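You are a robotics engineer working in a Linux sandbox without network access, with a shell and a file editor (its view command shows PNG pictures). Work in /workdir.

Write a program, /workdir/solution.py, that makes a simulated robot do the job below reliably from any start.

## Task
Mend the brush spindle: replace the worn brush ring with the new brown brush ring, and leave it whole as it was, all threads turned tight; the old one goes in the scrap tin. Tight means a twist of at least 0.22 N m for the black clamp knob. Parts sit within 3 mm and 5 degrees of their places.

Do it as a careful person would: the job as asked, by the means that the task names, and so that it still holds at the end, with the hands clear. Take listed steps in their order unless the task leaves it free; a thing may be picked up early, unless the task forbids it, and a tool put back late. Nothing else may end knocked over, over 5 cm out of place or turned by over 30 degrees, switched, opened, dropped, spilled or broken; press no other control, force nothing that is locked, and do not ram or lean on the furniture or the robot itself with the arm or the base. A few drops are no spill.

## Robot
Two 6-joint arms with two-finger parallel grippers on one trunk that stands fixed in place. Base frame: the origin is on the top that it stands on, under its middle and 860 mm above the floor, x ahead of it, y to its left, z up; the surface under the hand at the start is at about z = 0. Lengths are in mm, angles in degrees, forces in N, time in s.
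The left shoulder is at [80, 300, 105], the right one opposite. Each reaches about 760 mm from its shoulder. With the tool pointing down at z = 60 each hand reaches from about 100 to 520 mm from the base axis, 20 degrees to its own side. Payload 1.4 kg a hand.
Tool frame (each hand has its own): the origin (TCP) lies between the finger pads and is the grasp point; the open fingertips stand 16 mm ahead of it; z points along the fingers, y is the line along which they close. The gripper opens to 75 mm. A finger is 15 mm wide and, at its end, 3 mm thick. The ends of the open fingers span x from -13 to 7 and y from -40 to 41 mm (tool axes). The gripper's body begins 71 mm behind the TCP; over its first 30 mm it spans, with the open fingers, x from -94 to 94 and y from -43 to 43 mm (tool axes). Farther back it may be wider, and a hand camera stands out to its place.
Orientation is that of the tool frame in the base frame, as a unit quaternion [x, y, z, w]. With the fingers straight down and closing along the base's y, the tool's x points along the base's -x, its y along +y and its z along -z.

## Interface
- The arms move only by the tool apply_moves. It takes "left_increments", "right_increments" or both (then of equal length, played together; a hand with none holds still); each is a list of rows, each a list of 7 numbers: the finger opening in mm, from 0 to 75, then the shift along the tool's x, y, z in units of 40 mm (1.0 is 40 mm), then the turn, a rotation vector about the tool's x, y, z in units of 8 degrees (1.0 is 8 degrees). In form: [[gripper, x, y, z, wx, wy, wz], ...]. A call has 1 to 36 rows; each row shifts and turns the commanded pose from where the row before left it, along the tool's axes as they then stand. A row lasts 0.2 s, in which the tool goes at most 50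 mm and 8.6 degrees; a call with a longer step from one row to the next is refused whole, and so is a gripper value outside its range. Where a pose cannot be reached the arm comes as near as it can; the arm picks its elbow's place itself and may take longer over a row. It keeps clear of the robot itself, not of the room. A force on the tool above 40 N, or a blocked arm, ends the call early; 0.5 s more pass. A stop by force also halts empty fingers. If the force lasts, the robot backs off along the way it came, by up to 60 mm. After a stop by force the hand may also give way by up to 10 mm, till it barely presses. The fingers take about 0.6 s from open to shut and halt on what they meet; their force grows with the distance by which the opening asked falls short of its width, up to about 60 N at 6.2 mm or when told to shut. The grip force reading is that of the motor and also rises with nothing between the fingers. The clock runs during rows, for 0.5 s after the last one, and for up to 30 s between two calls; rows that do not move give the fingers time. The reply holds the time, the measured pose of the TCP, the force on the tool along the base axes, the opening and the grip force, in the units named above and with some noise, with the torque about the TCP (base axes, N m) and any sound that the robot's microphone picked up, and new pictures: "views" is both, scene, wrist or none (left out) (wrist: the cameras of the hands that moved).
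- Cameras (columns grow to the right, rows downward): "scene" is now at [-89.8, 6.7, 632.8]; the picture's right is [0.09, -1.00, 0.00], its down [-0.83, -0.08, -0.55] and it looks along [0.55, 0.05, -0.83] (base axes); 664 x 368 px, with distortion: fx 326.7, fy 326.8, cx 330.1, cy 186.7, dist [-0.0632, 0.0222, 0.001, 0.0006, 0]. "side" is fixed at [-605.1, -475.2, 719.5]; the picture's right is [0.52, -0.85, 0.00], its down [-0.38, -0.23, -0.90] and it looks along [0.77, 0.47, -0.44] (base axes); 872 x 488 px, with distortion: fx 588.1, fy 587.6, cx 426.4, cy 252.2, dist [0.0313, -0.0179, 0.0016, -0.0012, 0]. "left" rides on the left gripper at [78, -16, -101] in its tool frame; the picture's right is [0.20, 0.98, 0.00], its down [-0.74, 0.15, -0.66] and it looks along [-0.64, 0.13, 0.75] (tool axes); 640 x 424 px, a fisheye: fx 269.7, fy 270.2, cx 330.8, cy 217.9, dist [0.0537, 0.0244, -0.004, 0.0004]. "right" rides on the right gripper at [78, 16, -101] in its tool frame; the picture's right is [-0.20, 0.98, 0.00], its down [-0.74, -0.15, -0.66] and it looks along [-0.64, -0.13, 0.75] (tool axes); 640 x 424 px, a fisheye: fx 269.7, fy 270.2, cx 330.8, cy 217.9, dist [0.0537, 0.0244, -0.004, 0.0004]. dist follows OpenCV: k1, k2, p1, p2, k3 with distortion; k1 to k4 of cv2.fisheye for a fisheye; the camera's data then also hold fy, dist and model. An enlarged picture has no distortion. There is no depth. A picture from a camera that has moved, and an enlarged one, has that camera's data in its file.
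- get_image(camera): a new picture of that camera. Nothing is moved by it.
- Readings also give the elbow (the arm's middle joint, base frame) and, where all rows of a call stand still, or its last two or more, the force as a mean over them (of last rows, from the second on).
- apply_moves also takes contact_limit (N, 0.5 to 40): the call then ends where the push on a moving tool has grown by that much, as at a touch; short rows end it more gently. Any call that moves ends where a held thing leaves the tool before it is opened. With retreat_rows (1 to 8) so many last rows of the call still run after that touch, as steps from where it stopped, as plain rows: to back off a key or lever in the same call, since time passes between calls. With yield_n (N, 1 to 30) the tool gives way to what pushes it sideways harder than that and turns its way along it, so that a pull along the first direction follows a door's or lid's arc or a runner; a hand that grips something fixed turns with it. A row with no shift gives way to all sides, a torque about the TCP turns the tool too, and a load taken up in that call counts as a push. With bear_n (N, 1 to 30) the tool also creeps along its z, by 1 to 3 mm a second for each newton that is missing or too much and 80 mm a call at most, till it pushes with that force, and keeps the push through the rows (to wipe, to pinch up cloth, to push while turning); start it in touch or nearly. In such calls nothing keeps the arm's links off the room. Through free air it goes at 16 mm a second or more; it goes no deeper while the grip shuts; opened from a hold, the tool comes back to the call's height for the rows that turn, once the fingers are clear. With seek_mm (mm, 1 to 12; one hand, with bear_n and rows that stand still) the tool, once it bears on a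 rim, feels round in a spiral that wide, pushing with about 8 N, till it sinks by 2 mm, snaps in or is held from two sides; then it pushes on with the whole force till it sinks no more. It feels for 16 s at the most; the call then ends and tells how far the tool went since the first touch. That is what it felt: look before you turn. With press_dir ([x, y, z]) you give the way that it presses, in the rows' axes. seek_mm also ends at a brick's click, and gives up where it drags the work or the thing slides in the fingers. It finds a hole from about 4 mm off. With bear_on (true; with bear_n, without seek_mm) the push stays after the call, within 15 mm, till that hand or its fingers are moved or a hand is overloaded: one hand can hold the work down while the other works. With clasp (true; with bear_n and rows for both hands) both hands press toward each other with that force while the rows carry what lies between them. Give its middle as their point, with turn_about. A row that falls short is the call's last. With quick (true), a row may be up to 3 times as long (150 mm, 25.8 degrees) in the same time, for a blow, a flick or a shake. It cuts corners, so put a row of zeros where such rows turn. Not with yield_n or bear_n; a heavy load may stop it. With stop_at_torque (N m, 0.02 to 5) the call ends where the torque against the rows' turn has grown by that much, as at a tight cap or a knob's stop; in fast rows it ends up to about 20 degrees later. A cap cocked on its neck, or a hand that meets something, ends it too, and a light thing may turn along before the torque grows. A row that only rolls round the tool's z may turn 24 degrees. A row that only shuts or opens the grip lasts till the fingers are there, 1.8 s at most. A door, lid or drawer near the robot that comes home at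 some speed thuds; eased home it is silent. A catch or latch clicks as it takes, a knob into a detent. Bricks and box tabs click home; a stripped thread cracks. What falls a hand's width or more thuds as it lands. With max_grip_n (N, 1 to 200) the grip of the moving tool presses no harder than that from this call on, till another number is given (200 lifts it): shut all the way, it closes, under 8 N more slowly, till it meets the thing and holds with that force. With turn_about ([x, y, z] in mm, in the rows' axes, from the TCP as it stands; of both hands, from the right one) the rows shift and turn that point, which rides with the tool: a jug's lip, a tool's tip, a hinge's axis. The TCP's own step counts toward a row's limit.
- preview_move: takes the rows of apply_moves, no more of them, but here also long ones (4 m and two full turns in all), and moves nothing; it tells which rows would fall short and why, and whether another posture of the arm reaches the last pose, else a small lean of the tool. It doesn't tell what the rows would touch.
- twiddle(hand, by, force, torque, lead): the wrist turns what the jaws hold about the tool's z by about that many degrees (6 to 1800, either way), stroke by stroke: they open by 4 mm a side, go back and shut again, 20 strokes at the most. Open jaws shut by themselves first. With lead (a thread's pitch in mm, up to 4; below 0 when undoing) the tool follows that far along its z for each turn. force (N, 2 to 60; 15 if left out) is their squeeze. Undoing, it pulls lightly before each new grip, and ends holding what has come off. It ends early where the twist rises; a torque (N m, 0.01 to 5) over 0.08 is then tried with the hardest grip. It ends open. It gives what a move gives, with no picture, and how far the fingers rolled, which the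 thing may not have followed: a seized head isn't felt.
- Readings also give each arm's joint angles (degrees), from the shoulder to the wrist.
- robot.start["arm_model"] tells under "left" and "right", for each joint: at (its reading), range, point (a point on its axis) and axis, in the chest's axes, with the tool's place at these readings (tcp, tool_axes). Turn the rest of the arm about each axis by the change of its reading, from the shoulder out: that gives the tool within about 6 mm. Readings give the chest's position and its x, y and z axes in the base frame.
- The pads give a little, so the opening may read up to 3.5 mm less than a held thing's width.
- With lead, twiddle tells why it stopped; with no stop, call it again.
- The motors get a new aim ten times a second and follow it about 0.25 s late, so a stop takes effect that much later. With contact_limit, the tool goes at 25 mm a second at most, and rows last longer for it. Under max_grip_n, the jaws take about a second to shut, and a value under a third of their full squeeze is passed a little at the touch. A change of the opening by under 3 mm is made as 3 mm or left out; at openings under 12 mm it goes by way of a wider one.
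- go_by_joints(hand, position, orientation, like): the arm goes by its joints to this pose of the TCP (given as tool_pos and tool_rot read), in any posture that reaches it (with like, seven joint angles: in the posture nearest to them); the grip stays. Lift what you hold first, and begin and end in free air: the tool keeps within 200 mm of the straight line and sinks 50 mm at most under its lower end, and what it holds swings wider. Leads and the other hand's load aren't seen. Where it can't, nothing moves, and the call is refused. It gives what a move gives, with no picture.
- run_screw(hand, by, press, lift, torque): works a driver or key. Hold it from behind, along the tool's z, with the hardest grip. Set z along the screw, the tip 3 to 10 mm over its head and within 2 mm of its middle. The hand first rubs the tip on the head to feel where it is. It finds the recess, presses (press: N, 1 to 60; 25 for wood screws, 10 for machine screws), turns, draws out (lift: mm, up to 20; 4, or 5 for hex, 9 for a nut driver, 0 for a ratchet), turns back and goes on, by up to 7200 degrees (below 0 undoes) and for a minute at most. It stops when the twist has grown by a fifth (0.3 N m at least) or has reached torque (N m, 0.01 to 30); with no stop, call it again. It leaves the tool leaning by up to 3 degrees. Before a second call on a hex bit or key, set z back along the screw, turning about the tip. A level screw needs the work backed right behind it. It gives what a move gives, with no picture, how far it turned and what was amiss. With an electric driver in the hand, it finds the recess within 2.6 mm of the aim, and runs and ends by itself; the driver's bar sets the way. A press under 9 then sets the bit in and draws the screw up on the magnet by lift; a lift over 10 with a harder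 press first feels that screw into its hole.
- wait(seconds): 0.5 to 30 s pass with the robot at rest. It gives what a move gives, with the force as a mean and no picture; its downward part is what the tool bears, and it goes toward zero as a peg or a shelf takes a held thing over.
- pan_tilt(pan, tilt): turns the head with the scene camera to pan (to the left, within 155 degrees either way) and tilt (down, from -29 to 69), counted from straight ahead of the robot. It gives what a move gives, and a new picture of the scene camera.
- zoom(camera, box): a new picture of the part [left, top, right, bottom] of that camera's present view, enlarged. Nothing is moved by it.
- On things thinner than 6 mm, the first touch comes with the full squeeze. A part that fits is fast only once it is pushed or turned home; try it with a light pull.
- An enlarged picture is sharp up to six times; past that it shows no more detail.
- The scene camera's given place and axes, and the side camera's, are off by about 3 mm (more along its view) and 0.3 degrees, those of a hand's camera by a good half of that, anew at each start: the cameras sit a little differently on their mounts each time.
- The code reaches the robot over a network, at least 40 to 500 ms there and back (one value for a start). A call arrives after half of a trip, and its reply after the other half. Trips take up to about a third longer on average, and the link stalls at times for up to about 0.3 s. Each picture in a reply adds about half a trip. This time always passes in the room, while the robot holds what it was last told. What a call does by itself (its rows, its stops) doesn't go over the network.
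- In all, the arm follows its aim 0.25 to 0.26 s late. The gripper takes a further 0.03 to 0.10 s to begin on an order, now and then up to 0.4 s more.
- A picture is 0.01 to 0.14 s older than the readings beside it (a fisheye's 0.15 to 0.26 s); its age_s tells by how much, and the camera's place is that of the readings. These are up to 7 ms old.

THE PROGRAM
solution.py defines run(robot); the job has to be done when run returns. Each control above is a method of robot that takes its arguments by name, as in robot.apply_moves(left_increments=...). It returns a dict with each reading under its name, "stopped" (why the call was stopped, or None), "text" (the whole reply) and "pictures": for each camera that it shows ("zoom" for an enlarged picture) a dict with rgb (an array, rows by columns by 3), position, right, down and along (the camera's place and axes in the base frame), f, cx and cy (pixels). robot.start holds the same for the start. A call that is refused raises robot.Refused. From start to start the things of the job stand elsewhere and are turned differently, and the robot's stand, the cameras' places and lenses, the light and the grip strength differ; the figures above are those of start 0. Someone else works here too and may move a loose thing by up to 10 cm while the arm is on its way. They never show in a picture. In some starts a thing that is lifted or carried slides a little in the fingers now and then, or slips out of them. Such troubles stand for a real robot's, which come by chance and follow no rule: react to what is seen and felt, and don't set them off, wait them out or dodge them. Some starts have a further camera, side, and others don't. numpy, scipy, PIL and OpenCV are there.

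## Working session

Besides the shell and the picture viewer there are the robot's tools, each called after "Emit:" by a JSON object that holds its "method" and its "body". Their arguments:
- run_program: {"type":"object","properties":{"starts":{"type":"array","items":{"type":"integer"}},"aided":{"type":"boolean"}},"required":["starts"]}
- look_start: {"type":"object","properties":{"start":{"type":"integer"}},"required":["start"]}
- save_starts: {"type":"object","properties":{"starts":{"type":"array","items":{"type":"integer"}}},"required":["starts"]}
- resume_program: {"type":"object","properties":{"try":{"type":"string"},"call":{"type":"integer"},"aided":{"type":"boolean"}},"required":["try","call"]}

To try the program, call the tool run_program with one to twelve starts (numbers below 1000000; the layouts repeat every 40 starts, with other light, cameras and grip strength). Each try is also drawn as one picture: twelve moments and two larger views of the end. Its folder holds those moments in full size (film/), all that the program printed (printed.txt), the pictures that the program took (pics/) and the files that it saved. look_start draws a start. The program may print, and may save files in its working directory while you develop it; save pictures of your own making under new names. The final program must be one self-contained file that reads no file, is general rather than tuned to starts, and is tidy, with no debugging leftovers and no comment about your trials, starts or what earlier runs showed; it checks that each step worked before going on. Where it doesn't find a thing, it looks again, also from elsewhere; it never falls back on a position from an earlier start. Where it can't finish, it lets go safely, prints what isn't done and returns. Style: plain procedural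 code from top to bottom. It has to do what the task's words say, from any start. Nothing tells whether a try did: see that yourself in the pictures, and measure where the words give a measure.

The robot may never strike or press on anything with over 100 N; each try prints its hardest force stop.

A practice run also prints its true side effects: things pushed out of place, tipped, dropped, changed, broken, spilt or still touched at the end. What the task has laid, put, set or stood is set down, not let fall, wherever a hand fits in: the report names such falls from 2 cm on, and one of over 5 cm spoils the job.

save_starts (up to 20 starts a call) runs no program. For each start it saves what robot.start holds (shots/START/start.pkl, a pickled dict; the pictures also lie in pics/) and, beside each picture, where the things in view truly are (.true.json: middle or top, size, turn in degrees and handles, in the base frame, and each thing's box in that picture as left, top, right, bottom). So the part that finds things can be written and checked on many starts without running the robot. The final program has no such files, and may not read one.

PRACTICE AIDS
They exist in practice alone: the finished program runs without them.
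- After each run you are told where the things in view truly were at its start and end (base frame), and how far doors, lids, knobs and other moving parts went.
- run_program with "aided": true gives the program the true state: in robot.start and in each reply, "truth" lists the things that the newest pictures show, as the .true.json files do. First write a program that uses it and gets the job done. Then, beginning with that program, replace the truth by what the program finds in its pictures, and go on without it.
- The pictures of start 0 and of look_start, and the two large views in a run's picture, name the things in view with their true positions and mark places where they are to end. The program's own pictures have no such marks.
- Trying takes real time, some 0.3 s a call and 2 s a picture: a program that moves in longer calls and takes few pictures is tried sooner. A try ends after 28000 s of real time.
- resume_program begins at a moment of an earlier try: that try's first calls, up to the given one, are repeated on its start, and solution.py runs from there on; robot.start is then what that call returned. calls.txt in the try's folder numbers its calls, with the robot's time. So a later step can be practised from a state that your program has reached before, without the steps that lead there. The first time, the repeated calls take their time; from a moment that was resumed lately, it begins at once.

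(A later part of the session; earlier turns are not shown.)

```bash
cd /workdir; cat src/a_kin.py src/b_see.py
```

```text
"""Replace the worn brush ring on the polisher spindle.

Each arm first calibrates itself from the pictures of its hand camera. The parts then come off
the spindle one by one and go back in the reverse order, with the new ring at the bottom.
Lengths are in mm, angles in degrees unless a name says otherwise.
"""
from contextlib import suppress

import cv2
import numpy as np
from scipy.linalg import block_diag
from scipy.optimize import least_squares
from scipy.spatial import ConvexHull, cKDTree
from scipy.spatial.transform import Rotation

UP = np.array([0.0, 0.0, 1.0])
FLAT = np.array([1.0, 1.0, 0.0])
JOINTS = [0, 1, 3, 4, 5, 6]


# ---------------------------------------------------------------- geometry and kinematics

def turn(vector):
    """Rotation matrix of a rotation vector in degrees."""
    return Rotation.from_rotvec(vector, degrees=True).as_matrix()


def turn_between(start, end):
    """Rotation vector in degrees, in base axes, that takes one orientation to the other."""
    return Rotation.from_matrix(end @ start.T).as_rotvec(degrees=True)


def unit(v):
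    return v / np.maximum(np.linalg.norm(v, axis=-1, keepdims=True), 1e-12)


def righting(axis):
    """The smallest rotation that makes this axis point up."""
    return turn(np.degrees(np.arccos(np.clip(axis[2], -1, 1))) * unit(np.cross(axis, UP)))


def heading(azimuth):
    return np.array([np.cos(np.radians(azimuth)), np.sin(np.radians(azimuth)), 0.0])


def hand_axes(azimuth, tilt, roll=0.0):
    """Fingers pointing down, leant forward by tilt along azimuth, and rolled about themselves."""
    return turn(azimuth * UP) @ turn([0, -tilt, 0]) @ np.diag([-1.0, 1.0, -1.0]) @ turn(roll * UP)


def squared_up(axes):
    u, _, v = np.linalg.svd(axes)
    return u @ v


def cross_matrices(v):
    return np.cross(np.eye(3), v[..., None, :])


def chain(arm, q):
    """Joint axes, points on them and the tool pose for the joint angles q."""
    rot, shift = np.eye(3), arm["chest"]
    steps = turn(arm["axes"] * (q - arm["zero"])[:, None])
    axes, points = np.empty((6, 3)), np.empty((6, 3))
    for j, (axis, point, step) in enumerate(zip(arm["axes"], arm["points"], steps)):
        axes[j], points[j] = rot @ axis, rot @ point + shift
        shift = shift + rot @ (point - step @ point)
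        rot = rot @ step
    return axes, points, rot @ arm["tcp"] + shift, rot @ arm["tool"]


def jacobian(axes, points, at):
    """Shift of the point `at` and turn of the hand for one degree of each joint."""
    return np.vstack([np.radians(np.cross(axes, at - points)).T, axes.T])


def joint_loads(arm, q):
    """Rough torque of the arm's own weight on each joint, in N m."""
    axes, points, tcp, _ = chain(arm, q)
    lumps = [(1, 1.2, (points[1] + points[2]) / 2), (2, 1.0, (points[2] + points[3]) / 2),
             (3, 0.5, points[4]), (4, 0.4, points[5]), (5, 0.7, (points[5] + tcp) / 2)]
    loads = np.zeros(6)
    for link, mass, centre in lumps:
        arms = np.cross(centre - points[:link + 1], -0.00981 * mass * UP)
        loads[:link + 1] += (arms * axes[:link + 1]).sum(1)
    return loads


def true_chain(arm, q, play):
    """Like chain, but as the arm truly stands at the readings q."""
    axes, points, tcp, rot = chain(arm, q + arm["offset"] + (USUAL_FLEX + arm["flex"]) * joint_loads(arm, q) + play)
    level, shift = arm["level"], arm["shift"]
    return axes @ level.T, points @ level.T + shift, level @ tcp + shift, level @ rot


def true_pose(arm, q, pos, rot, play):
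    """Where the hand truly is when it reads (q, pos, rot)."""
    _, _, pos0, rot0 = chain(arm, q)
    _, _, pos1, rot1 = true_chain(arm, q, play)
    change = rot1 @ rot0.T
    return pos1 + change @ (pos - pos0), change @ rot


def solve_joints(arm, pos, rot):
    """Joint readings that put the hand truly at this pose, and how far they fall short."""
    q = np.array([arm["axes"][0][2] * azimuth_to(arm, pos), 10.0, 100.0, 40.0, 90.0, 0.0])
    weight = np.array([1.0, 1.0, 1.0, 3.0, 3.0, 3.0])
    for _ in range(40):
        axes, points, now, now_rot = true_chain(arm, q, arm["play"])
        error = weight * np.r_[pos - now, turn_between(now_rot, rot)]
        jac = weight[:, None] * jacobian(axes, points, now)
        step = np.linalg.solve(jac.T @ jac + 0.01 * np.eye(6), jac.T @ error)
        before, q = q, np.clip(q + step / max(1.0, np.abs(step).max() / 20), *arm["limits"])
        if np.abs(q - before).max() < 0.002:
            break
    return q, np.linalg.norm(error)


def azimuth_to(arm, pos):
    way = pos[:2] - arm["foot"][:2]
    return np.degrees(np.arctan2(way[1], way[0]))


def read_pose(reply, hand):
    q = np.array(reply[hand + "_joint angles"], float)[JOINTS]
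    return q, np.array(reply[hand + "_tool_pos"], float), Rotation.from_quat(reply[hand + "_tool_rot"]).as_matrix()


def opening(arm):
    return arm["reply"][arm["hand"] + "_gripper_width"]


def new_arm(start, hand):
    """Everything that is known about one arm; calibration fills in the errors."""
    model, lens = start["arm_model"][hand], start["pictures"][hand]
    _, pos, rot = read_pose(start, hand)
    chest = np.array(start["chest position"], float)
    points = np.array(model["point"], float)[JOINTS]
    tool = squared_up(np.array(model["tool_axes"], float).T)
    return {
        "hand": hand, "chest": chest, "foot": (chest + points[0]) * FLAT, "points": points,
        "axes": unit(np.array(model["axis"], float)[JOINTS]), "zero": np.array(model["at"], float)[JOINTS],
        "limits": np.array(model["range"], float)[JOINTS].T, "tcp": np.array(model["tcp"], float), "tool": tool,
        "lens": {key: lens[key] for key in ("f", "fy", "cx", "cy", "dist", "model")},
        "size": lens["rgb"].shape[1::-1], "eye": rot.T @ (lens["position"] - pos), "eye_rot": tool.T @ picture_axes(lens),
        "offset": np.zeros(6), "flex": np.zeros(6), "mount": np.zeros(6), "play": np.zeros(6),
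        "level": np.eye(3), "shift": np.zeros(3), "views": [], "map": None,
        "aim": (pos, rot), "reply": start, "grip": 75.0, "load": None,
    }


# ---------------------------------------------------------------- cameras

def picture_axes(picture):
    return squared_up(np.array([picture["right"], picture["down"], picture["along"]], float).T)


def lens_pixels(lens, local):
    """Pixels of points given in the camera's own axes."""
    x, y, z = local[..., 0], local[..., 1], local[..., 2]
    if lens.get("model") == "fisheye":
        radius = np.maximum(np.hypot(x, y), 1e-9)
        angle = np.arctan2(radius, z)
        scale = angle * np.polyval(np.r_[lens["dist"][::-1], 1], angle ** 2) / radius
    else:
        scale = 1 / np.maximum(z, 1e-3)
    return np.stack([lens["f"] * x * scale + lens["cx"], lens.get("fy", lens["f"]) * y * scale + lens["cy"]], -1)


def lens_rays(lens, pixels):
    """Unit rays, in the camera's own axes, through these pixels."""
    flat = (pixels - [lens["cx"], lens["cy"]]) / [lens["f"], lens.get("fy", lens["f"])]
    if lens.get("model") != "fisheye":
        return unit(np.concatenate([flat, np.ones_like(flat[..., :1])], -1))
    angles = np.linspace(0, 1.7, 2000)
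    angle = np.interp(np.linalg.norm(flat, axis=-1), angles * np.polyval(np.r_[lens["dist"][::-1], 1], angles ** 2), angles)
    return np.concatenate([unit(flat) * np.sin(angle)[..., None], np.cos(angle)[..., None]], -1)


def project(view, points):
    return lens_pixels(view["lens"], (points - view["pos"]) @ view["rot"])


def place_view(arm, view):
    """Work out the true place of the camera, and of the hand, for a picture of this arm."""
    pos, rot = true_pose(arm, view["q"], view["read_pos"], view["read_rot"], view["play"])
    view["pos"], view["rot"] = pos + rot @ arm["mount"][:3], rot @ turn(arm["mount"][3:])
    view["tool_rot"] = rot @ arm["eye_rot"].T
    view["tool_pos"] = pos - view["tool_rot"] @ arm["eye"]
    return view


def new_view(arm, picture):
    lens = {key: picture[key] for key in ("f", "fy", "cx", "cy", "dist", "model") if key in picture}
    return place_view(arm, {
        "rgb": picture["rgb"], "lens": lens, "q": read_pose(arm["reply"], arm["hand"])[0], "play": arm["play"].copy(),
        "read_pos": np.array(picture["position"], float), "read_rot": picture_axes(picture),
        "opening": opening(arm), "load": arm["load"] and (arm["load"]["shapes"][0], *arm["load"]["in_hand"])})


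# ---------------------------------------------------------------- self-calibration

PLAY = np.array([0.15, 0.06, 0.07, 0.07, 0.07, 0.07])
SPREAD = np.r_[[0.3, 0.5, 0.5, 3.0, 3.0, 3.0], [0.01, 0.03, 0.04, 0.15, 0.15, 0.15], [2.0] * 3, [0.2] * 3]
USUAL_FLEX = np.array([0.0, 0.04, 0.03, 0.2, 0.2, 0.2])


def add_features(view):
    grey = cv2.cvtColor(view["rgb"], cv2.COLOR_RGB2GRAY)
    keys, view["marks"] = cv2.SIFT_create(contrastThreshold=0.015, enable_precise_upscale=True).detectAndCompute(grey, None)
    view["pixels"] = np.array([key.pt for key in keys]).reshape(-1, 2)
    view["rays"] = lens_rays(view["lens"], view["pixels"])


def match_views(a, b, slack):
    """Pairs of features that look alike and fit the two cameras' places within slack (radians)."""
    pairs = cv2.BFMatcher().knnMatch(a["marks"], b["marks"], k=2)
    pairs = np.array([(m.queryIdx, m.trainIdx) for m, n in pairs if m.distance < 0.75 * n.distance], int).reshape(-1, 2)
    ray_a, ray_b = a["rays"][pairs[:, 0]] @ a["rot"].T, b["rays"][pairs[:, 1]] @ b["rot"].T
    riding = np.linalg.norm(a["pixels"][pairs[:, 0]] - b["pixels"][pairs[:, 1]], axis=1) < 3
    off_plane = np.abs((ray_a * np.cross(unit(a["pos"] - b["pos"]), ray_b)).sum(1))
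    return pairs[(off_plane < slack) & ~riding]


def find_landmarks(views, slack):
    """Chain the matches into landmarks: their places, and their sightings (view, feature, landmark)."""
    parent = {}

    def root(key):
        while parent.setdefault(key, key) != key:
            key = parent[key]
        return key

    for i, a in enumerate(views):
        for j, b in enumerate(views[:i]):
            for m, n in match_views(a, b, slack):
                parent[root((i, m))] = root((j, n))
    tracks = {}
    for key in list(parent):
        tracks.setdefault(root(key), []).append(key)
    places, sightings = [], []
    for track in tracks.values():
        if len(track) < 3 or len({i for i, _ in track}) < len(track):
            continue
        eyes = np.array([views[i]["pos"] for i, _ in track])
        rays = np.array([views[i]["rot"] @ views[i]["rays"][m] for i, m in track])
        across = np.eye(3) - rays[:, :, None] * rays[:, None, :]
        place = np.linalg.solve(across.sum(0) + 1e-9 * np.eye(3), np.einsum("nij,nj->i", across, eyes))
        distance = np.linalg.norm(place - eyes, axis=1)
        miss = np.linalg.norm(unit(place - eyes) - rays, axis=1)
        if np.ptp(eyes, axis=0).max() > 50 and miss.max() < slack and 120 < distance.min() < 3000:
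            sightings += [(i, m, len(places)) for i, m in track]
            places.append(place)
    return np.array(places).reshape(-1, 3), np.array(sightings, int).reshape(-1, 3)


def sighting_terms(places, eyes, rays, focal, scatter):
    """Robustly weighted misses in pixels, their derivatives by landmark and by camera, and the plain misses."""
    distance = np.linalg.norm(places - eyes, axis=1)[:, None]
    sight = (places - eyes) / distance
    miss = focal * (sight - rays)
    size = np.linalg.norm(miss, axis=1)
    weight = (1 / 0.3 / np.sqrt(1 + (size / scatter) ** 2))[:, None, None]
    by_place = weight * focal * (np.eye(3) - sight[:, :, None] * sight[:, None, :]) / distance[:, :, None]
    by_camera = np.concatenate([-by_place, weight * np.radians(focal) * cross_matrices(rays)], 2)
    return weight[:, 0] * miss, by_place, by_camera, size


def view_jacobian(arm, view):
    axes, points, _, _ = true_chain(arm, view["q"], view["play"])
    return jacobian(axes, points, view["pos"])


def calibrate(arm, slack):
    """Bundle adjustment of joint offsets, joint flex, camera mount, play and landmarks; gives the misses."""
    views = arm["views"]
    places, sightings = find_landmarks(views, slack)
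    if len(places) < 40:
        raise RuntimeError(f"the {arm['hand']} hand's camera sees too little")
    count, (seen_in, _, seen) = len(views), sightings.T
    local = np.array([views[i]["rays"][m] for i, m, _ in sightings])
    prior = 1 / np.r_[SPREAD, np.tile(PLAY, count)] ** 2
    for round_ in range(25):
        eyes, rots = np.array([v["pos"] for v in views]), np.array([v["rot"] for v in views])
        rays = np.einsum("nij,nj->ni", rots[seen_in], local)
        scatter = max(0.4, 150 * slack * 0.7 ** round_)
        miss, by_place, by_camera, size = sighting_terms(places[seen], eyes[seen_in], rays, arm["lens"]["f"], scatter)
        place_h, place_g = np.tile(1e-5 * np.eye(3), (len(places), 1, 1)), np.zeros((len(places), 3))
        camera_h, camera_g = np.zeros((count, 6, 6)), np.zeros((count, 6))
        for jac, hessian, gradient, index in ((by_place, place_h, place_g, seen), (by_camera, camera_h, camera_g, seen_in)):
            np.add.at(hessian, index, jac.transpose(0, 2, 1) @ jac)
            np.add.at(gradient, index, np.einsum("nij,ni->nj", jac, miss))
        link = np.zeros((count, 6, len(places), 3))
        link[seen_in, :, seen, :] = by_camera.transpose(0, 2, 1) @ by_place
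        link = link.reshape(6 * count, -1, 3)
        place_inverse = np.linalg.inv(place_h)
        carried = np.einsum("axi,xij->axj", link, place_inverse).reshape(6 * count, -1)
        hessian = block_diag(*camera_h) - carried @ link.reshape(6 * count, -1).T
        gradient = camera_g.ravel() - carried @ place_g.ravel()
        jacs = [view_jacobian(arm, v) for v in views]
        shared = [np.hstack([j, j * joint_loads(arm, v["q"]), block_diag(v["rot"], v["rot"])]) for j, v in zip(jacs, views)]
        effect = np.hstack([np.vstack(shared), block_diag(*jacs)])
        errors = np.concatenate([arm["offset"], arm["flex"], arm["mount"]] + [v["play"] for v in views])
        step = -np.linalg.solve(effect.T @ hessian @ effect + np.diag(prior), effect.T @ gradient + prior * errors)
        places = places - np.einsum("xij,xj->xi", place_inverse, place_g + np.einsum("axi,a->xi", link, effect @ step))
        arm["offset"], arm["flex"], arm["mount"], *plays = (errors + step).reshape(-1, 6)
        for view, play in zip(views, plays):
            view["play"] = play
            place_view(arm, view)
    good = (size < 0.8) & (np.bincount(seen, size < 0.8)[seen] >= 3)
    arm["map"] = {"places": places[seen[good]], "marks": np.array([views[i]["marks"][m] for i, m, _ in sightings[good]])}
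    return size


def rebase(arm, old, new, axis=UP):
    """Shift and level the calibrated frame, which the pictures alone leave open: old goes to new, axis goes up."""
    level = righting(axis)
    shift = new - level @ old
    arm["level"], arm["shift"] = level @ arm["level"], level @ arm["shift"] + shift
    arm["foot"] = (level @ arm["foot"] + shift) * FLAT
    arm["map"]["places"] = arm["map"]["places"] @ level.T + shift
    for view in arm["views"]:
        place_view(arm, view)


def fix_on_map(arm, view):
    """Find the joints' present play from the landmarks that this picture shows."""
    add_features(view)
    places, marks = arm["map"]["places"], arm["map"]["marks"]
    near = cKDTree(project(view, places)).query_ball_point(view["pixels"], 6.0)
    pairs = []
    for feature, options in enumerate(near):
        if options:
            unlike = np.linalg.norm(marks[options] - view["marks"][feature], axis=1)
            if unlike.min() < 230:
                pairs.append((feature, options[unlike.argmin()]))
    if len(pairs) < 15:
        return 0
    features, landmarks = np.array(pairs).T
    for scatter in (3, 2, 1, 0.6, 0.4, 0.4, 0.4):
        rays = view["rays"][features] @ view["rot"].T
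        miss, _, by_camera, size = sighting_terms(places[landmarks], view["pos"], rays, arm["lens"]["f"], scatter)
        jac = by_camera.reshape(-1, 6) @ view_jacobian(arm, view)
        prior = 1 / (2 * PLAY) ** 2
        view["play"] = view["play"] - np.linalg.solve(jac.T @ jac + np.diag(prior), jac.T @ miss.ravel() + prior * view["play"])
        place_view(arm, view)
    arm["play"] = view["play"].copy()
    return int((size < 0.8).sum())


# ---------------------------------------------------------------- shapes and their outlines

# A shape is a list of coaxial cylinders (radius, foot, top, edges); the letters name the edges
# that show in a picture: t the top rim, b the bottom rim, s the sides. A bore has no height.
# A rim that isn't round has one radius for each angle in ROUND, and its thing one shape for each way it may face.
ROUND = np.radians(np.arange(0, 360, 2))
NECK = [(16.0, 20.0, 30.0, "tbs"), (15.0, 30.0, 31.0, "t"), (6.2, 31.0, 31.0, "t")]
BRUSH = [(35.0, 1.0, 15.5, ""), (22.0, 15.5, 19.0, "t"), (21.0, 19.0, 20.0, "t")] + NECK
FELT = [(37.6, 1.5, 19.0, "tbs"), (30.3, 19.0, 19.0, "t"), (21.0, 19.0, 20.0, "t")] + NECK
SPACER = [(12.6, 0.1, 0.7, "b"), (13.0, 0.7, 11.3, "s"), (12.3, 11.3, 12.0, "t"), (6.1, 12.0, 12.0, "t")]
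WASHER = [(17.6, 0.1, 0.7, "b"), (18.0, 0.7, 8.3, "s"), (17.3, 8.3, 9.0, "t"), (6.1, 9.0, 9.0, "t")]
SPINDLE = [(20.0, 12.0, 23.3, "tbs"), (19.3, 23.3, 24.0, "t"), (5.0, 24.0, 147.5, "s"), (4.0, 150.0, 157.3, "bs"), (3.0, 157.3, 159.0, "t")]
KNOBS = [[(11.0, 0.0, 6.0, "bs"), (17.6 * star, 6.7, 17.9, "tb"), (15.8 * star, 17.9, 20.0, "t"), (4.6 * star, 20.0, 20.0, "t")]
         for star in 1 + 0.07 * np.cos(6 * (ROUND - np.radians(np.arange(0, 60, 5))[:, None]))]
TINS = [[(61.2 * (np.cos(angles) ** 22 + np.sin(angles) ** 22) ** (-1 / 22), 1.0, 28.0, "t")]
        for angles in ROUND - np.radians(np.arange(0, 90, 2))[:, None]]

FINGER = [(6, 0, 16), (-5, 0, 16), (6, 3, 16), (-5, 3, 16), (-40, 0, -38), (-40, 0, -70), (13, 0, -70),
          (-30, 30, -70), (13, 30, -70), (13, 30, -55)]
PALM = [(x, y, z) for x in (-40, 13) for y in (-75, 75) for z in (-130, -68)]
FINGER_FACES, PALM_FACES = ConvexHull(FINGER).equations, ConvexHull(PALM).equations
BENCH_LOW, BENCH_HIGH = np.array([60.0, -420.0]), np.array([560.0, 480.0])


def raised(shape, by):
    return [(radius, foot + by, top + by, edges) for radius, foot, top, edges in shape]


def behind_hand(view, points, margin=1.5):
    """Which points the camera's own hand hides, with what it holds."""
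    eye = (view["pos"] - view["tool_pos"]) @ view["tool_rot"]
    local = (points - view["tool_pos"]) @ view["tool_rot"]
    jaw = np.array([0, view["opening"] / 2, 0])
    hidden = np.zeros(len(points), bool)
    for faces, mirror, shift in ((FINGER_FACES, [1, 1, 1], jaw), (FINGER_FACES, [1, -1, 1], jaw), (PALM_FACES, [1, 1, 1], 0)):
        start = faces[:, :3] @ (eye * mirror - shift) + faces[:, 3] - margin
        rate = ((local - eye) * mirror) @ faces[:, :3].T
        crossing = -start / np.where(np.abs(rate) < 1e-9, 1e-9, rate)
        hidden |= np.where(rate < 0, crossing, 0).max(1) < np.where(rate < 0, 1, crossing).min(1).clip(max=1)
    if view["load"]:
        shape, foot_point, axis = view["load"]
        axes = facing(axis, eye)
        hidden |= behind_shape(shape, (eye - foot_point) @ axes, (local - foot_point) @ axes)
    return hidden


def behind_shape(shape, eye, points):
    """Which points the shape hides from the eye; all is given in the shape's own axes."""
    way = eye - points
    rise = np.where(np.abs(way[:, 2]) < 1e-9, 1e-9, way[:, 2])
    nearest = -(points[:, :2] * way[:, :2]).sum(1) / (way[:, :2] ** 2).sum(1)
    hidden = np.zeros(len(points), bool)
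    for radius, foot, top, _ in shape:
        if top - foot > 0.5:
            low, high = np.sort([(foot + 0.1 - points[:, 2]) / rise, (top - 0.1 - points[:, 2]) / rise], axis=0)
            closest = points[:, :2] + np.clip(nearest, np.maximum(low, 0), high)[:, None] * way[:, :2]
            hidden |= (high > 0) & (np.linalg.norm(closest, axis=1) < np.min(radius) - 0.1)
    return hidden


def facing(axis, way):
    """Axes with z along the axis and x towards way."""
    side = unit(np.cross(axis, way))
    return np.column_stack([np.cross(side, axis), side, axis])


def in_picture(view, pixels, margin=3):
    height, width = view["rgb"].shape[:2]
    inside = (pixels > margin).all(-1) & (pixels < [width - 1 - margin, height - 1 - margin]).all(-1)
    if view["lens"].get("model") == "fisheye":
        inside &= np.linalg.norm(pixels - [width / 2, height / 2], axis=-1) < 0.48 * width
    return inside


def outline(view, shape, foot_point, axis=UP, spacing=1.5):
    """Points on the visible edges of a shape, and the edges' normals in the picture."""
    axes = facing(axis, view["pos"] - foot_point)
    eye = (view["pos"] - foot_point) @ axes
    points, tangents = [], []
    for radius, foot, top, edges in shape:
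        angles = np.linspace(0, 2 * np.pi, max(16, int(6 * np.min(radius) / spacing)), endpoint=False)
        radii = np.interp(angles + np.arctan2(axes[1, 0], axes[0, 0]), ROUND, radius + 0 * ROUND, period=2 * np.pi)
        rim = radii[:, None] * np.column_stack([np.cos(angles), np.sin(angles), 0 * angles])
        for letter, height in (("t", top), ("b", foot)):
            if letter in edges:
                points.append(rim + height * UP)
                tangents.append(unit(np.roll(rim, -1, 0) - np.roll(rim, 1, 0)))
        if "s" in edges:
            heights = np.arange(foot + 1, top - 0.9, spacing)[:, None]
            graze = np.degrees(np.arccos(min(1, radius / eye[0])))
            for angle in (graze, -graze):
                points.append(radius * heading(angle) + heights * UP)
                tangents.append(np.tile(UP, (len(heights), 1)))
    points, tangents = np.vstack(points), np.vstack(tangents)
    seen = ~behind_shape(shape, eye, points)
    points, tangents = points[seen] @ axes.T + foot_point, tangents[seen] @ axes.T
    pixels = project(view, points)
    normals = unit(project(view, points + 0.2 * tangents) - pixels) @ [[0, 1], [-1, 0]]
    seen = in_picture(view, pixels) & ~behind_hand(view, points)
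    return points[seen], normals[seen]


# ---------------------------------------------------------------- fitting shapes to pictures

def sample(image, pixels):
    flat = pixels.reshape(-1, 2).astype(np.float32)
    padded = np.vstack([flat, np.zeros((-len(flat) % 1024 + 1024, 2), np.float32)]).reshape(-1, 1024, 2)
    values = cv2.remap(image, padded, None, cv2.INTER_LINEAR)
    return values.reshape(-1, *image.shape[2:])[:len(flat)].reshape(*pixels.shape[:-1], *image.shape[2:])


def slopes(view, blur):
    """Slopes of brightness and of two colour differences along the picture's columns and rows."""
    if ("slopes", blur) not in view:
        mix = np.float32([[0.58, 1.1, 0.6], [0.58, -1.1, 0.6], [0.58, 0, -1.2]])
        image = cv2.GaussianBlur((16 * np.sqrt(view["rgb"] + np.float32(12))) @ mix, (0, 0), blur)
        view["slopes", blur] = [cv2.Sobel(image, cv2.CV_32F, *order, scale=blur / 8) for order in ((1, 0), (0, 1))]
    return view["slopes", blur]


def edge_field(view, blur):
    """Direction of the edges as (cos, sin) of the doubled angle, fading where they are faint."""
    if ("edges", blur) not in view:
        dx, dy = slopes({"rgb": view["rgb"]}, blur)
        xx, yy, xy = (dx * dx).sum(2), (dy * dy).sum(2), (dx * dy).sum(2)
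        view["edges", blur] = np.dstack([xx - yy, 2 * xy]) / (xx + yy + 25)[..., None]
    return view["edges", blur]


def pixels_per_mm(view, point):
    across = unit(np.cross(point - view["pos"], view["rot"][:, 1]))
    return np.linalg.norm(project(view, point + across) - project(view, point))


def outline_scores(views, shape, foot_point, shifts, grain, axis=UP):
    """How well the outline lies on edges, from about 0 to 1, for each shift of the shape."""
    total, count = np.zeros(len(shifts)), 0
    for view in views:
        points, normals = outline(view, shape, foot_point, axis, spacing=max(1.5, 1.5 * grain))
        blur = float(np.clip(np.round(grain * pixels_per_mm(view, foot_point)) / 2, 0.8, 6))
        doubled = np.column_stack([normals[:, 0] ** 2 - normals[:, 1] ** 2, 2 * normals[:, 0] * normals[:, 1]])
        total += (sample(edge_field(view, blur), project(view, points + shifts[:, None])) * doubled).sum((1, 2))
        count += len(points)
    return total / (count + 15)


def shift_grid(ways, reaches, grain):
    """All shifts along these directions, each up to its reach."""
    steps = np.meshgrid(*[np.arange(-(reach // grain), reach // grain + 1) * grain for reach in reaches])
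    return np.column_stack([step.ravel() for step in steps]) @ np.array(ways, float)


def edge_offsets(view, pixels, normals, reach, blur):
    """Distance along each normal to the clearest edge within reach, and how clear that is."""
    steps = np.linspace(-reach, reach, 21)
    dx, dy = (sample(slope, pixels[:, None] + steps[:, None] * normals[:, None]) for slope in slopes(view, blur))
    nx, ny = normals[:, 0, None, None], normals[:, 1, None, None]
    across, along = np.linalg.norm(dx * nx + dy * ny, axis=2), np.linalg.norm(dx * ny - dy * nx, axis=2)
    left, middle, right = across[:, :-2], across[:, 1:-1], across[:, 2:]
    clear = np.where((middle >= left) & (middle > right), np.maximum(middle - 2 * along[:, 1:-1], 0), 0)
    best = (np.arange(len(pixels)), (np.sqrt(clear) * np.exp(-(steps[1:-1] / reach) ** 2)).argmax(1))
    between = 0.5 * (right - left)[best] / np.maximum((2 * middle - left - right)[best], 1e-6)
    return steps[1:-1][best[1]] + np.clip(between, -1, 1) * reach / 10, clear[best] ** 2 / (clear[best] ** 2 + 9)


def refine(views, shape, foot_point, freedoms, axis=UP):
    """Settle the shape on the edges. Each row of freedoms is a likely shift and turn (about the foot point)."""
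    freedoms, amounts = np.array(freedoms, float), np.zeros(len(freedoms))
    point, direction = foot_point, axis
    for reach in (2.0, 1.5, 1.2, 1.0, 0.8, 0.8, 0.8):
        hessian, gradient, support, count = np.eye(len(amounts)), -amounts, 0, 0
        for view in views:
            points, normals = outline(view, shape, point, direction, spacing=1.0)
            scale, pixels = pixels_per_mm(view, point), project(view, points)
            blur = float(np.clip(np.round(0.6 * scale) / 2, 0.8, 3))
            offsets, clear = edge_offsets(view, pixels, normals, max(reach * scale, 1.5), blur)
            motions = freedoms[:, None, :3] + np.cross(np.radians(freedoms[:, None, 3:]), points - point)
            jac = ((project(view, points + 0.01 * motions) - pixels) * normals).sum(2).T / 0.01
            noise = max(0.35 * reach * scale, 0.5)
            weight = clear / (1 + (offsets / noise) ** 2)
            hessian, gradient = hessian + jac.T @ (jac * weight[:, None]) / (2 * noise) ** 2, gradient + jac.T @ (weight * offsets) / (2 * noise) ** 2
            support, count = support + weight.sum(), count + len(points)
        amounts = amounts + np.linalg.solve(hessian, gradient)
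        change = amounts @ freedoms
        point, direction = foot_point + change[:3], turn(change[3:]) @ axis
    return point, direction, support / (count + 10)


def free(shift=(0, 0, 0), lean=(0, 0, 0), axes=np.eye(3)):
    """Freedoms for refine: likely shifts along, and turns about, the given axes."""
    rows = block_diag(axes.T * np.array(shift)[:, None], axes.T * np.array(lean)[:, None])
    return rows[rows.any(1)]


def best_fit(views, shapes, poses, shifts, grain):
    """Score, shape, foot point and axis of the best among these shapes, poses and shifts."""
    fits = []
    for shape in shapes:
        for foot_point, axis in poses:
            scores = outline_scores(views, shape, foot_point, shifts, grain, axis)
            fits.append((scores.max(), shape, foot_point + shifts[scores.argmax()], axis))
    return max(fits, key=lambda fit: fit[0])


def close_fit(view, shapes, poses, shifts, freedoms, count):
    """Refine the first pose as it is and the likeliest shifted ones, a few at each distance from the camera.

    Gives foot point, axis and support of the best fit; the first pose wins where there is little to choose.
    """
    starts = []
    for foot_point, axis in poses:
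        layers = np.round(shifts @ unit(foot_point - view["pos"]) / 3)
        scores = np.array([outline_scores([view], shape, foot_point, shifts, 1.5, axis) for shape in shapes])
        for layer in np.unique(layers):
            kind, shift = np.unravel_index(np.where(layers == layer, scores, -1).argmax(), scores.shape)
            starts.append((scores[kind, shift], shapes[kind], foot_point + shifts[shift], axis))
    starts.sort(key=lambda start: -start[0])
    starts = [(0, starts[0][1], *poses[0])] + starts[:count]
    fits = [refine([view], shape, foot_point, freedoms, axis) for _, shape, foot_point, axis in starts]
    best = np.argmax([fit[2] + 0.04 * (number == 0) for number, fit in enumerate(fits)])
    return refine([view], starts[best][1], fits[best][0], freedoms, fits[best][1])


def likely_places(views, shapes, centre, radius, heights, grain):
    """Foot points within radius of centre at which the shape may stand, the best first."""
    tiles = [centre * FLAT + shift for shift in shift_grid(np.eye(3)[:2], (radius, radius), 60) if np.linalg.norm(shift) <= radius]
    shifts, fits = shift_grid(np.eye(3)[:2], (32, 32), grain), []
    for tile in tiles:
        seen_in = [view for view in views if in_picture(view, project(view, tile), -20)]
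        if seen_in and BENCH_LOW[0] < tile[0] < BENCH_HIGH[0] and BENCH_LOW[1] < tile[1] < BENCH_HIGH[1]:
            fits.append(best_fit(seen_in, shapes, [(tile + height * UP, UP) for height in heights], shifts, grain))
    places = []
    for score, _, place, _ in sorted(fits, key=lambda fit: -fit[0]):
        if all(np.linalg.norm(place - other) > 20 for other in places):
            places.append(place)
            DEBUG("    likely", place, score) if len(places) < 4 else 0
    return places
```

```bash
cd /workdir; cat src/c_move.py src/d_bench.py
```

```text
# ---------------------------------------------------------------- moving and looking

def hand_pose(arm):
    """True pose of the tool at the last reading."""
    q, pos, rot = read_pose(arm["reply"], arm["hand"])
    view = {"q": q, "play": arm["play"], "read_pos": pos + rot @ arm["eye"], "read_rot": rot @ arm["eye_rot"]}
    place_view(arm, view)
    return view["tool_pos"], view["tool_rot"]


def reading_for(arm, pos, rot):
    """The pose that the arm reads when its tool truly has this one."""
    q, _ = solve_joints(arm, pos, rot)
    _, _, read_pos, read_rot = chain(arm, q)
    _, _, true_pos, true_rot = true_chain(arm, q, arm["play"])
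    return read_pos + pos - true_pos, rot @ true_rot.T @ read_rot


def clear_way(robot, arm, poses):
    """Whether the arm gets through these true poses without meeting its limits or the robot itself."""
    if any(solve_joints(arm, *pose)[1] > 1 for pose in poses):
        return False
    (pos, rot), rows = arm["aim"], []
    for next_pos, next_rot in [reading_for(arm, *pose) for pose in poses]:
        rows.append([arm["grip"], *(rot.T @ (next_pos - pos) / 40), *(rot.T @ turn_between(rot, next_rot) / 8)])
        pos, rot = next_pos, next_rot
    return "short by" not in robot.preview_move(**{arm["hand"] + "_increments": np.array(rows).tolist()})["text"]


def play_rows(robot, arm, aims, step=30.0, still=1, **options):
    """Lead the commanded pose through these poses, in rows of at most `step` mm. A number among them is a new opening."""
    (pos, rot), rows = arm["aim"], []
    for aim in aims:
        if np.isscalar(aim):
            rows += [[aim, 0, 0, 0, 0, 0, 0]] * (0 if aim == arm["grip"] else 2)
            arm["grip"] = aim
            continue
        next_pos, next_rot = aim
        spin = rot.T @ turn_between(rot, next_rot)
        count = int(np.ceil(max(np.linalg.norm(next_pos - pos) / step, np.linalg.norm(spin) / 8.4, 1e-6)))
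        for _ in range(count):
            rows.append([arm["grip"], *(rot.T @ (next_pos - pos) / count / 40), *(spin / count / 8)])
            rot = rot @ turn(spin / count)
        pos = next_pos
    rows = np.array(rows + [[arm["grip"], 0, 0, 0, 0, 0, 0]] * still, float).tolist()
    arm["aim"] = pos, rot
    for first in range(0, len(rows), 36):
        arm["reply"] = robot.apply_moves(**{arm["hand"] + "_increments": rows[first:first + 36]}, **options)
        if arm["reply"]["stopped"]:
            DEBUG("  STOPPED", arm["reply"]["stopped"])
            arm["aim"] = read_pose(arm["reply"], arm["hand"])[1:]
            return False
    return True


def move(robot, arm, *poses, bound=False, **options):
    """Go through these true poses of the tool; gives the distance by which it misses the last one.

    A free hand starts from where it is read, which makes up for friction and sag. A hand that is
    bound by a contact starts from where it was sent, so that no force builds up.
    """
    if not bound:
        arm["aim"] = read_pose(arm["reply"], arm["hand"])[1:]
    play_rows(robot, arm, [pose if np.isscalar(pose) else reading_for(arm, *pose) for pose in poses], **options)
    return np.linalg.norm(poses[-1][0] - hand_pose(arm)[0])


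def nudge(robot, arm, shift, **options):
    pos, rot = arm["aim"]
    return play_rows(robot, arm, [(pos + shift, rot)], still=0, **options)


def steer(robot, arm, *poses, within=0.8):
    """Creep up to the last pose by way of the others; tells whether nothing held the hand back."""
    for number, pose in enumerate(poses + 2 * poses[-1:], 1):
        miss = move(robot, arm, pose, step=1.5 if number > 1 else 3, still=0)
        if miss > 7 or (number >= len(poses) and miss < within):
            break
    DEBUG("    steer", number, pose[0] - hand_pose(arm)[0])
    return miss < 3


def set_grip(robot, arm, width):
    play_rows(robot, arm, [width])


def snapshot(robot, arm):
    """A new picture of the hand camera; it also tells the present play of the joints."""
    view = new_view(arm, robot.get_image(camera=arm["hand"])["pictures"][arm["hand"]])
    if arm["map"] is None:
        add_features(view)
    else:
        fix_on_map(arm, view)
    KEEP(view)
    return view


def close_up(robot, arm, shape, foot_point, margin):
    """An enlarged picture of the place of this shape, or the whole picture where that is out of view."""
    pos, rot = hand_pose(arm)
    whole = {"lens": arm["lens"], "pos": pos + rot @ arm["eye"], "rot": rot @ arm["eye_rot"]}
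    ways = np.array([heading(azimuth) for azimuth in range(0, 360, 30)])
    rims = [(np.max(radius) + margin) * ways + height * UP for radius, foot, top, _ in shape for height in (foot, top)]
    pixels = project(whole, foot_point + np.vstack(rims))
    low, high = np.clip([pixels.min(0), pixels.max(0)], 0, arm["size"]).astype(int).tolist()
    if min(high[0] - low[0], high[1] - low[1]) < 20:
        return snapshot(robot, arm)
    view = new_view(arm, robot.zoom(camera=arm["hand"], box=low + high)["pictures"]["zoom"])
    KEEP(view)
    return view


def inspect(robot, arm, shapes, guess, reach=9.0, depth=3.0):
    """Fit an upright thing near the guess in a close-up: its foot point, how well it fits, and the picture."""
    view = close_up(robot, arm, shapes[0], guess, reach)
    place, _, support = close_fit(view, shapes, [(guess, UP)], shift_grid(np.eye(3), (reach, reach, depth), 1.5), free((2, 2, depth / 2)), 4)
    DEBUG("    inspect", guess, "->", place, "support", support)
    return place, support, view


# ---------------------------------------------------------------- the parts

FIRST_SEAT, SHANK, TIP, HIGH = 24.0, 143.0, 159.0, 178.0
SURE = 0.3


def new_part(name, shapes, width, hold, tilt, hand):
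    """The fingertips grip a part `hold` above its foot. The lower it sits, the more the hand must
    tilt to keep its body off the spindle's tip."""
    part = {"name": name, "shapes": shapes, "width": width, "hold": hold, "tilt": tilt, "hand": hand, "place": None,
            "height": max(top for _, _, top, _ in shapes[0]), "radius": max(np.max(radius) for radius, *_ in shapes[0])}
    part["in_hand"] = plain_grip(part, tilt)
    return part


def plain_grip(part, tilt):
    """Foot point and axis, in the tool's axes, of a part that is newly gripped with the hand at this tilt."""
    rot, lean = hand_axes(0, tilt), np.radians(tilt)
    return np.array([8.5 * np.sin(lean), 0, -part["hold"] - 15.5 * np.cos(lean) - 6 * np.sin(lean)]) @ rot, UP @ rot


def grip_tilt(part):
    """The tilt of the hand when the part is upright in it."""
    axis = part["in_hand"][1]
    return np.degrees(np.arctan2(-axis[0], -axis[2]))


def askew(part):
    """Whether the part lies in the fingers in a way that won't do for the spindle."""
    return abs(grip_tilt(part) - part["tilt"]) > 6 or np.linalg.norm(part["in_hand"][0] - plain_grip(part, part["tilt"])[0]) > 8


def hand_for(arm, part, point, swing=0.0):
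    """The pose of the hand that has the part upright with its foot at this point."""
    foot_point, axis = part["in_hand"]
    rot = hand_axes(azimuth_to(arm, point) + swing, part["tilt"])
    rot = righting(rot @ axis) @ rot
    return point - rot @ foot_point, rot


def load_point(arm):
    pos, rot = hand_pose(arm)
    return pos + rot @ arm["load"]["in_hand"][0]


def among(parts, part):
    return any(other is part for other in parts)


def book(bench, part, group, place=None):
    """Note that the part is in the "stack" on the spindle, or "loose" on the bench, or (None) neither."""
    for name in ("stack", "loose"):
        bench[name] = [other for other in bench[name] if other is not part] + [part] * (name == group)
    if place is not None:
        part["place"] = place


def free_seat(bench):
    """The place of the next part on the spindle."""
    return bench["stand"] + (FIRST_SEAT + sum(part["height"] for part in bench["stack"])) * UP


def stack_shape(parts):
    shape, seat = list(SPINDLE), FIRST_SEAT
    for part in parts:
        outer = [(np.mean(radius), foot, top, edges if np.isscalar(radius) else "") for radius, foot, top, edges in part["shapes"][0]]
        shape, seat = shape + raised(outer, seat), seat + part["height"]
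    return shape


def right_colour(view, part, place):
    """Tell the three rings apart by their rims; the other parts differ in shape."""
    if "ring" not in part["name"]:
        return True
    near_side = np.array([heading(angle) for angle in range(-70, 71, 2)]) @ facing(UP, view["pos"] - place).T
    rim, neck = (sample(view["rgb"], project(view, place + radius * near_side + height * UP)).mean(0)
                 for radius, height in ((30, 15), (11, 31)))
    colour = "felt" if rim[1] > 0.65 * neck[1] else "brown" if rim[0] + 3 > 1.45 * (rim[1] + 3) else "black"
    DEBUG("    colour", rim, neck, colour)
    return colour in part["name"] or "worn" in part["name"]


# ---------------------------------------------------------------- finding things

# Reach from the arm's foot, swing towards the robot's middle, height, tilt, extra yaw and roll.
SURVEY = [(260, 5, 215, 25, 0, 0), (210, 30, 220, 22, 10, 25), (230, 60, 220, 22, -10, -25), (340, 68, 225, 25, -20, 10),
          (370, 42, 225, 28, 15, -45), (340, 15, 220, 28, 25, 45), (280, 40, 240, 42, 0, 0), (300, 25, 215, 20, -15, -15)]
LOOKOUTS = [(220, 30, 220, 20, 0, 0), (220, 62, 220, 20, 0, 0), (220, 0, 220, 20, 0, 0), (350, 55, 225, 25, 0, 0), (350, 20, 225, 25, 0, 0)]
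REST = (240, 0, 215, 25, 0, 0)


def polar_pose(arm, reach, swing, height, tilt, yaw, roll):
    inward = -np.sign(arm["foot"][1])
    return arm["foot"] + reach * heading(inward * swing) + height * UP, hand_axes(inward * (swing + yaw), tilt, inward * roll)


def look_pose(arm, target, back, height, tilt, swing=0.0):
    """A pose `back` mm short of the target, as seen from the arm's foot but swung round the target."""
    azimuth = azimuth_to(arm, target) + swing
    return (target - back * heading(azimuth)) * FLAT + height * UP, hand_axes(azimuth, tilt)


def look_from(robot, arm, pose):
    move(robot, arm, pose)
    return snapshot(robot, arm)


def search(robot, arm, name, shapes, centre, heights, accept=lambda view, place: True):
    """Look over the bench for a thing, from one place after another; gives its foot point."""
    poses = [look_pose(arm, centre, 60, 220, 24)] + [polar_pose(arm, *entry) for entry in LOOKOUTS]
    for pose in poses:
        whole = look_from(robot, arm, pose)
        for guess in likely_places([whole], shapes[::len(shapes) // 20 + 1], centre, 400, heights, 3.0)[:4]:
            place, support, view = inspect(robot, arm, shapes, guess, depth=4.5)
            if support > SURE and accept(view, place):
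                return place
    raise RuntimeError(f"the {name} isn't to be found")


def find_fixture(robot, arm, name, shapes, place, depth):
    """Look down on a thing that stands on the bench, past the load, and search for it if it has been moved."""
    for _ in range(3):
        aside = 60 * heading(azimuth_to(arm, place) + 90 * np.sign(arm["foot"][1])) * (arm["load"] is not None)
        look_from(robot, arm, look_pose(arm, place + aside, 45, 225, 24))
        seen, support, _ = inspect(robot, arm, shapes, place, depth=depth)
        if support > SURE:
            return seen * FLAT
        place = search(robot, arm, name, shapes, place, [0.0]) * FLAT
    raise RuntimeError(f"the {name} isn't seen clearly")


def find_stand(robot, arm, bench):
    bench["stand"] = find_fixture(robot, arm, "spindle", [stack_shape(bench["stack"])], bench["stand"], 0.01)


def find_tin(robot, arm, bench):
    if bench["tin"] is None:
        bench["tin"] = search(robot, arm, "scrap tin", TINS, (bench["stand"] + polar_pose(arm, *REST)[0]) / 2, [0.0]) * FLAT
    bench["tin"] = find_fixture(robot, arm, "scrap tin", TINS, bench["tin"], 3.0)
    return bench["tin"]


def survey(robot, arm, bench):
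    """Calibrate the arm, find the stand, and set the arm's frame square to it."""
    for entry in SURVEY:
        arm["views"].append(look_from(robot, arm, polar_pose(arm, *entry)))
    for slack in (0.12, 0.02):
        calibrate(arm, slack)
    q, pos, rot = read_pose(robot.start, arm["hand"])
    rebase(arm, true_pose(arm, q, pos, rot, np.zeros(6))[0], pos)
    shape = stack_shape(bench["stack"])
    for guess in likely_places(arm["views"], [shape], np.array([280.0, 0, 0]), 300, [-6.0, 0.0, 6.0], 4.0)[:3]:
        arm["views"].append(look_from(robot, arm, look_pose(arm, guess, 80, 215, 28)))
        stand, support, _ = inspect(robot, arm, [shape], guess, depth=6.0)
        if support > SURE / 2:
            break
    else:
        stand = search(robot, arm, "spindle stand", [shape], guess, [-6.0, 0.0, 6.0])
    close = []
    for back, height, tilt, swing in ((75, 190, 22, -30), (85, 120, 25, -15), (90, 100, 22, 20), (70, 160, 18, 35), (60, 205, 28, 0)):
        arm["views"].append(look_from(robot, arm, look_pose(arm, stand, back, height, tilt, swing)))
        close.append(close_up(robot, arm, shape, stand, 8))
    size = calibrate(arm, 0.008)
    for whole, view in zip(arm["views"][-len(close):], close):
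        view["play"] = whole["play"]
        place_view(arm, view)
    leans = [(stand + 100 * (UP - axis), axis) for axis in unit(UP + shift_grid(np.eye(3)[:2], (0.015, 0.015), 0.015))]
    score, _, stand, axis = best_fit(close, [shape], leans, shift_grid(np.eye(3), (6, 6, 6), 1.5), 1.5)
    for _ in range(2):
        stand, axis, support = refine(close, shape, stand, free((3, 3, 3), (1, 1, 0)), axis)
    DEBUG("survey", arm["hand"], stand, axis * 57.3, score, support, "offs", arm["offset"], arm["flex"], arm["mount"], len(size), np.median(size))
    if support < SURE:
        raise RuntimeError("the spindle isn't seen clearly")
    if bench["stand"] is None or np.linalg.norm(stand - bench["stand"]) > 25:
        bench["stand"] = stand * FLAT
    rebase(arm, stand, bench["stand"], axis)
    arm["views"] = []


# ---------------------------------------------------------------- room on the bench

# Balls (x, y, z, radius) that stand for the fingers, the gripper's body and the camera, in the tool's axes.
HAND_BALLS = np.array([(0, y, 8, 7) for y in (-30, 0, 30)] + [(-12, y, -30, 18) for y in (-36, 0, 36)]
                      + [(x, y, -75, 22) for x in (-5, -40, -75) for y in (-40, 0, 40)]
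                      + [(x, y, z, 12) for x, z in ((78, -92), (93, -108)) for y in (-30, 0, 30)], float)
SWINGS = (0, -15, 15, -30, 30, -45, 45)
CELL = 2.5


def obstacles(bench, but, place=None):
    """What stands about, as upright cylinders (x, y, radius, top), but for this part and what holds it at this place."""
    girth = max([20] + [part["radius"] for part in bench["stack"]]) + 3
    found = [(0, 0, 70, 700), (60, 300, 55, 120), (60, -300, 55, 120)]
    found += [(*bench[name][:2], radius, top) for name, radius, top, near in (("stand", girth, 170, 10), ("stand", 85, 12, 60), ("tin", 80, 28, 50))
              if place is None or np.linalg.norm((place - bench[name]) * FLAT) > near]
    found += [(*part["place"][:2], part["radius"] + 3, part["place"][2] + part["height"]) for part in bench["loose"] if part is not but]
    return np.array(found, float)


def hand_gaps(pose, things):
    """For each thing, the gap between it and the hand in this pose."""
    balls = pose[0] + HAND_BALLS[:, :3] @ pose[1].T
    beside = np.linalg.norm(balls[:, None, :2] - things[:, :2], axis=2) - things[:, 2]
    return (np.maximum(beside, balls[:, None, 2] - things[:, 3]) - HAND_BALLS[:, 3:]).min(0)


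def best_swing(robot, arm, bench, part, place, gap=2.0):
    """From which side the hand has room to hold the part at this place, or None."""
    things = obstacles(bench, part, place)
    room = {swing: min(hand_gaps(hand_for(arm, part, place, swing), things).min(), 10) for swing in SWINGS}
    for swing in sorted(SWINGS, key=lambda swing: 0.1 * abs(swing) - room[swing]):
        way = [hand_for(arm, part, point, swing) for point in (place * FLAT + HIGH * UP, place - 8 * UP)]
        if room[swing] > gap and clear_way(robot, arm, way):
            return swing
    return None


def keep_room(robot, arm, bench, part, place):
    """Keep the room free that the hand will need to hold the part at this place."""
    bench["kept"][part["name"]] = hand_for(arm, part, place, best_swing(robot, arm, bench, part, place) or 0)


def unevenness(view, points, radius):
    """For each point of a grid on the bench, the strongest edge that the picture shows within radius of it."""
    pixels = project(view, points)
    seen = in_picture(view, pixels) & ~behind_hand(view, points.reshape(-1, 3), 4).reshape(points.shape[:2])
    image = cv2.GaussianBlur(np.log(sample(view["rgb"], pixels) + np.float32(20)), (0, 0), 0.8)
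    edges = np.hypot(*np.gradient(image, axis=(0, 1))).max(2)
    disc = cv2.getStructuringElement(cv2.MORPH_ELLIPSE, (2 * int(radius / CELL) + 1,) * 2)
    return cv2.dilate(np.float32(np.where(seen, edges, 1)), disc)


def free_spots(robot, arm, bench, part, views, need):
    """Flat, empty places near the stand at which the part can be set down and gripped again, the best first.

    The greater the need, from 0 to 1, the more it will put up with.
    """
    part = {**part, "in_hand": plain_grip(part, part["tilt"])}
    points = np.stack(np.meshgrid(np.arange(100, 490, CELL), np.arange(-340, 300, CELL), [2.0], indexing="ij"), -1)[:, :, 0]
    rough = np.min([unevenness(view, points, max(part["radius"] + 8, part["width"] / 2 + 18)) for view in views], axis=0)
    rough, points, things = rough[::3, ::3].ravel(), points[::3, ::3].reshape(-1, 3), obstacles(bench, part)
    reach, distance = (np.linalg.norm(points - centre, axis=1) for centre in (arm["foot"], bench["stand"]))
    gap = (np.linalg.norm(points[:, None, :2] - things[:, :2], axis=2) - things[:, 2]).min(1) - part["radius"]
    allowed = (rough < 0.08 + 0.12 * need) & (gap > 10 - 5 * need) & (distance < 320)
    allowed &= (np.abs(reach - 355) < 125 + 50 * need) & (np.abs(points[:, 0] - 290) < 140 + 25 * need)
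    there = np.column_stack([points[:, :2], np.tile([part["radius"] + 3, part["height"] + 4], (len(points), 1))])
    for name, pose in bench["kept"].items():
        allowed &= (hand_gaps(pose, there) > 10) | (name == part["name"])
    across = np.abs(points[:, 1] - arm["foot"][1])
    cost = 1000 * np.maximum(rough, 0.06) + 0.03 * (np.abs(reach - 320) + np.maximum(across, 190)) + 0.05 * np.minimum(gap, 40)
    spots, refused = [], []
    for index in sorted(np.flatnonzero(allowed), key=cost.__getitem__):
        spot = points[index]
        if len(spots) < 3 and all(np.linalg.norm(spot - other) > apart for others, apart in ((spots, 50), (refused, 15)) for other in others):
            (refused if best_swing(robot, arm, bench, part, spot, gap=7) is None else spots).append(spot)
            DEBUG("    spot", spot, rough[index], "refused before", len(refused)) if spots and spots[-1] is spot else 0
    return spots


def find_spots(robot, arm, bench, part):
    """Look over the bench from one place after another until there is room for the part."""
    views = [look_from(robot, arm, polar_pose(arm, *LOOKOUTS[0]))]
    for entry, need in zip(LOOKOUTS[1:], (0, 0.2, 0.5, 1)):
        views.append(look_from(robot, arm, polar_pose(arm, *entry)))
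        spots = free_spots(robot, arm, bench, part, views, need)
        if spots:
            return spots
    raise RuntimeError(f"there is no room for the {part['name']}")
```

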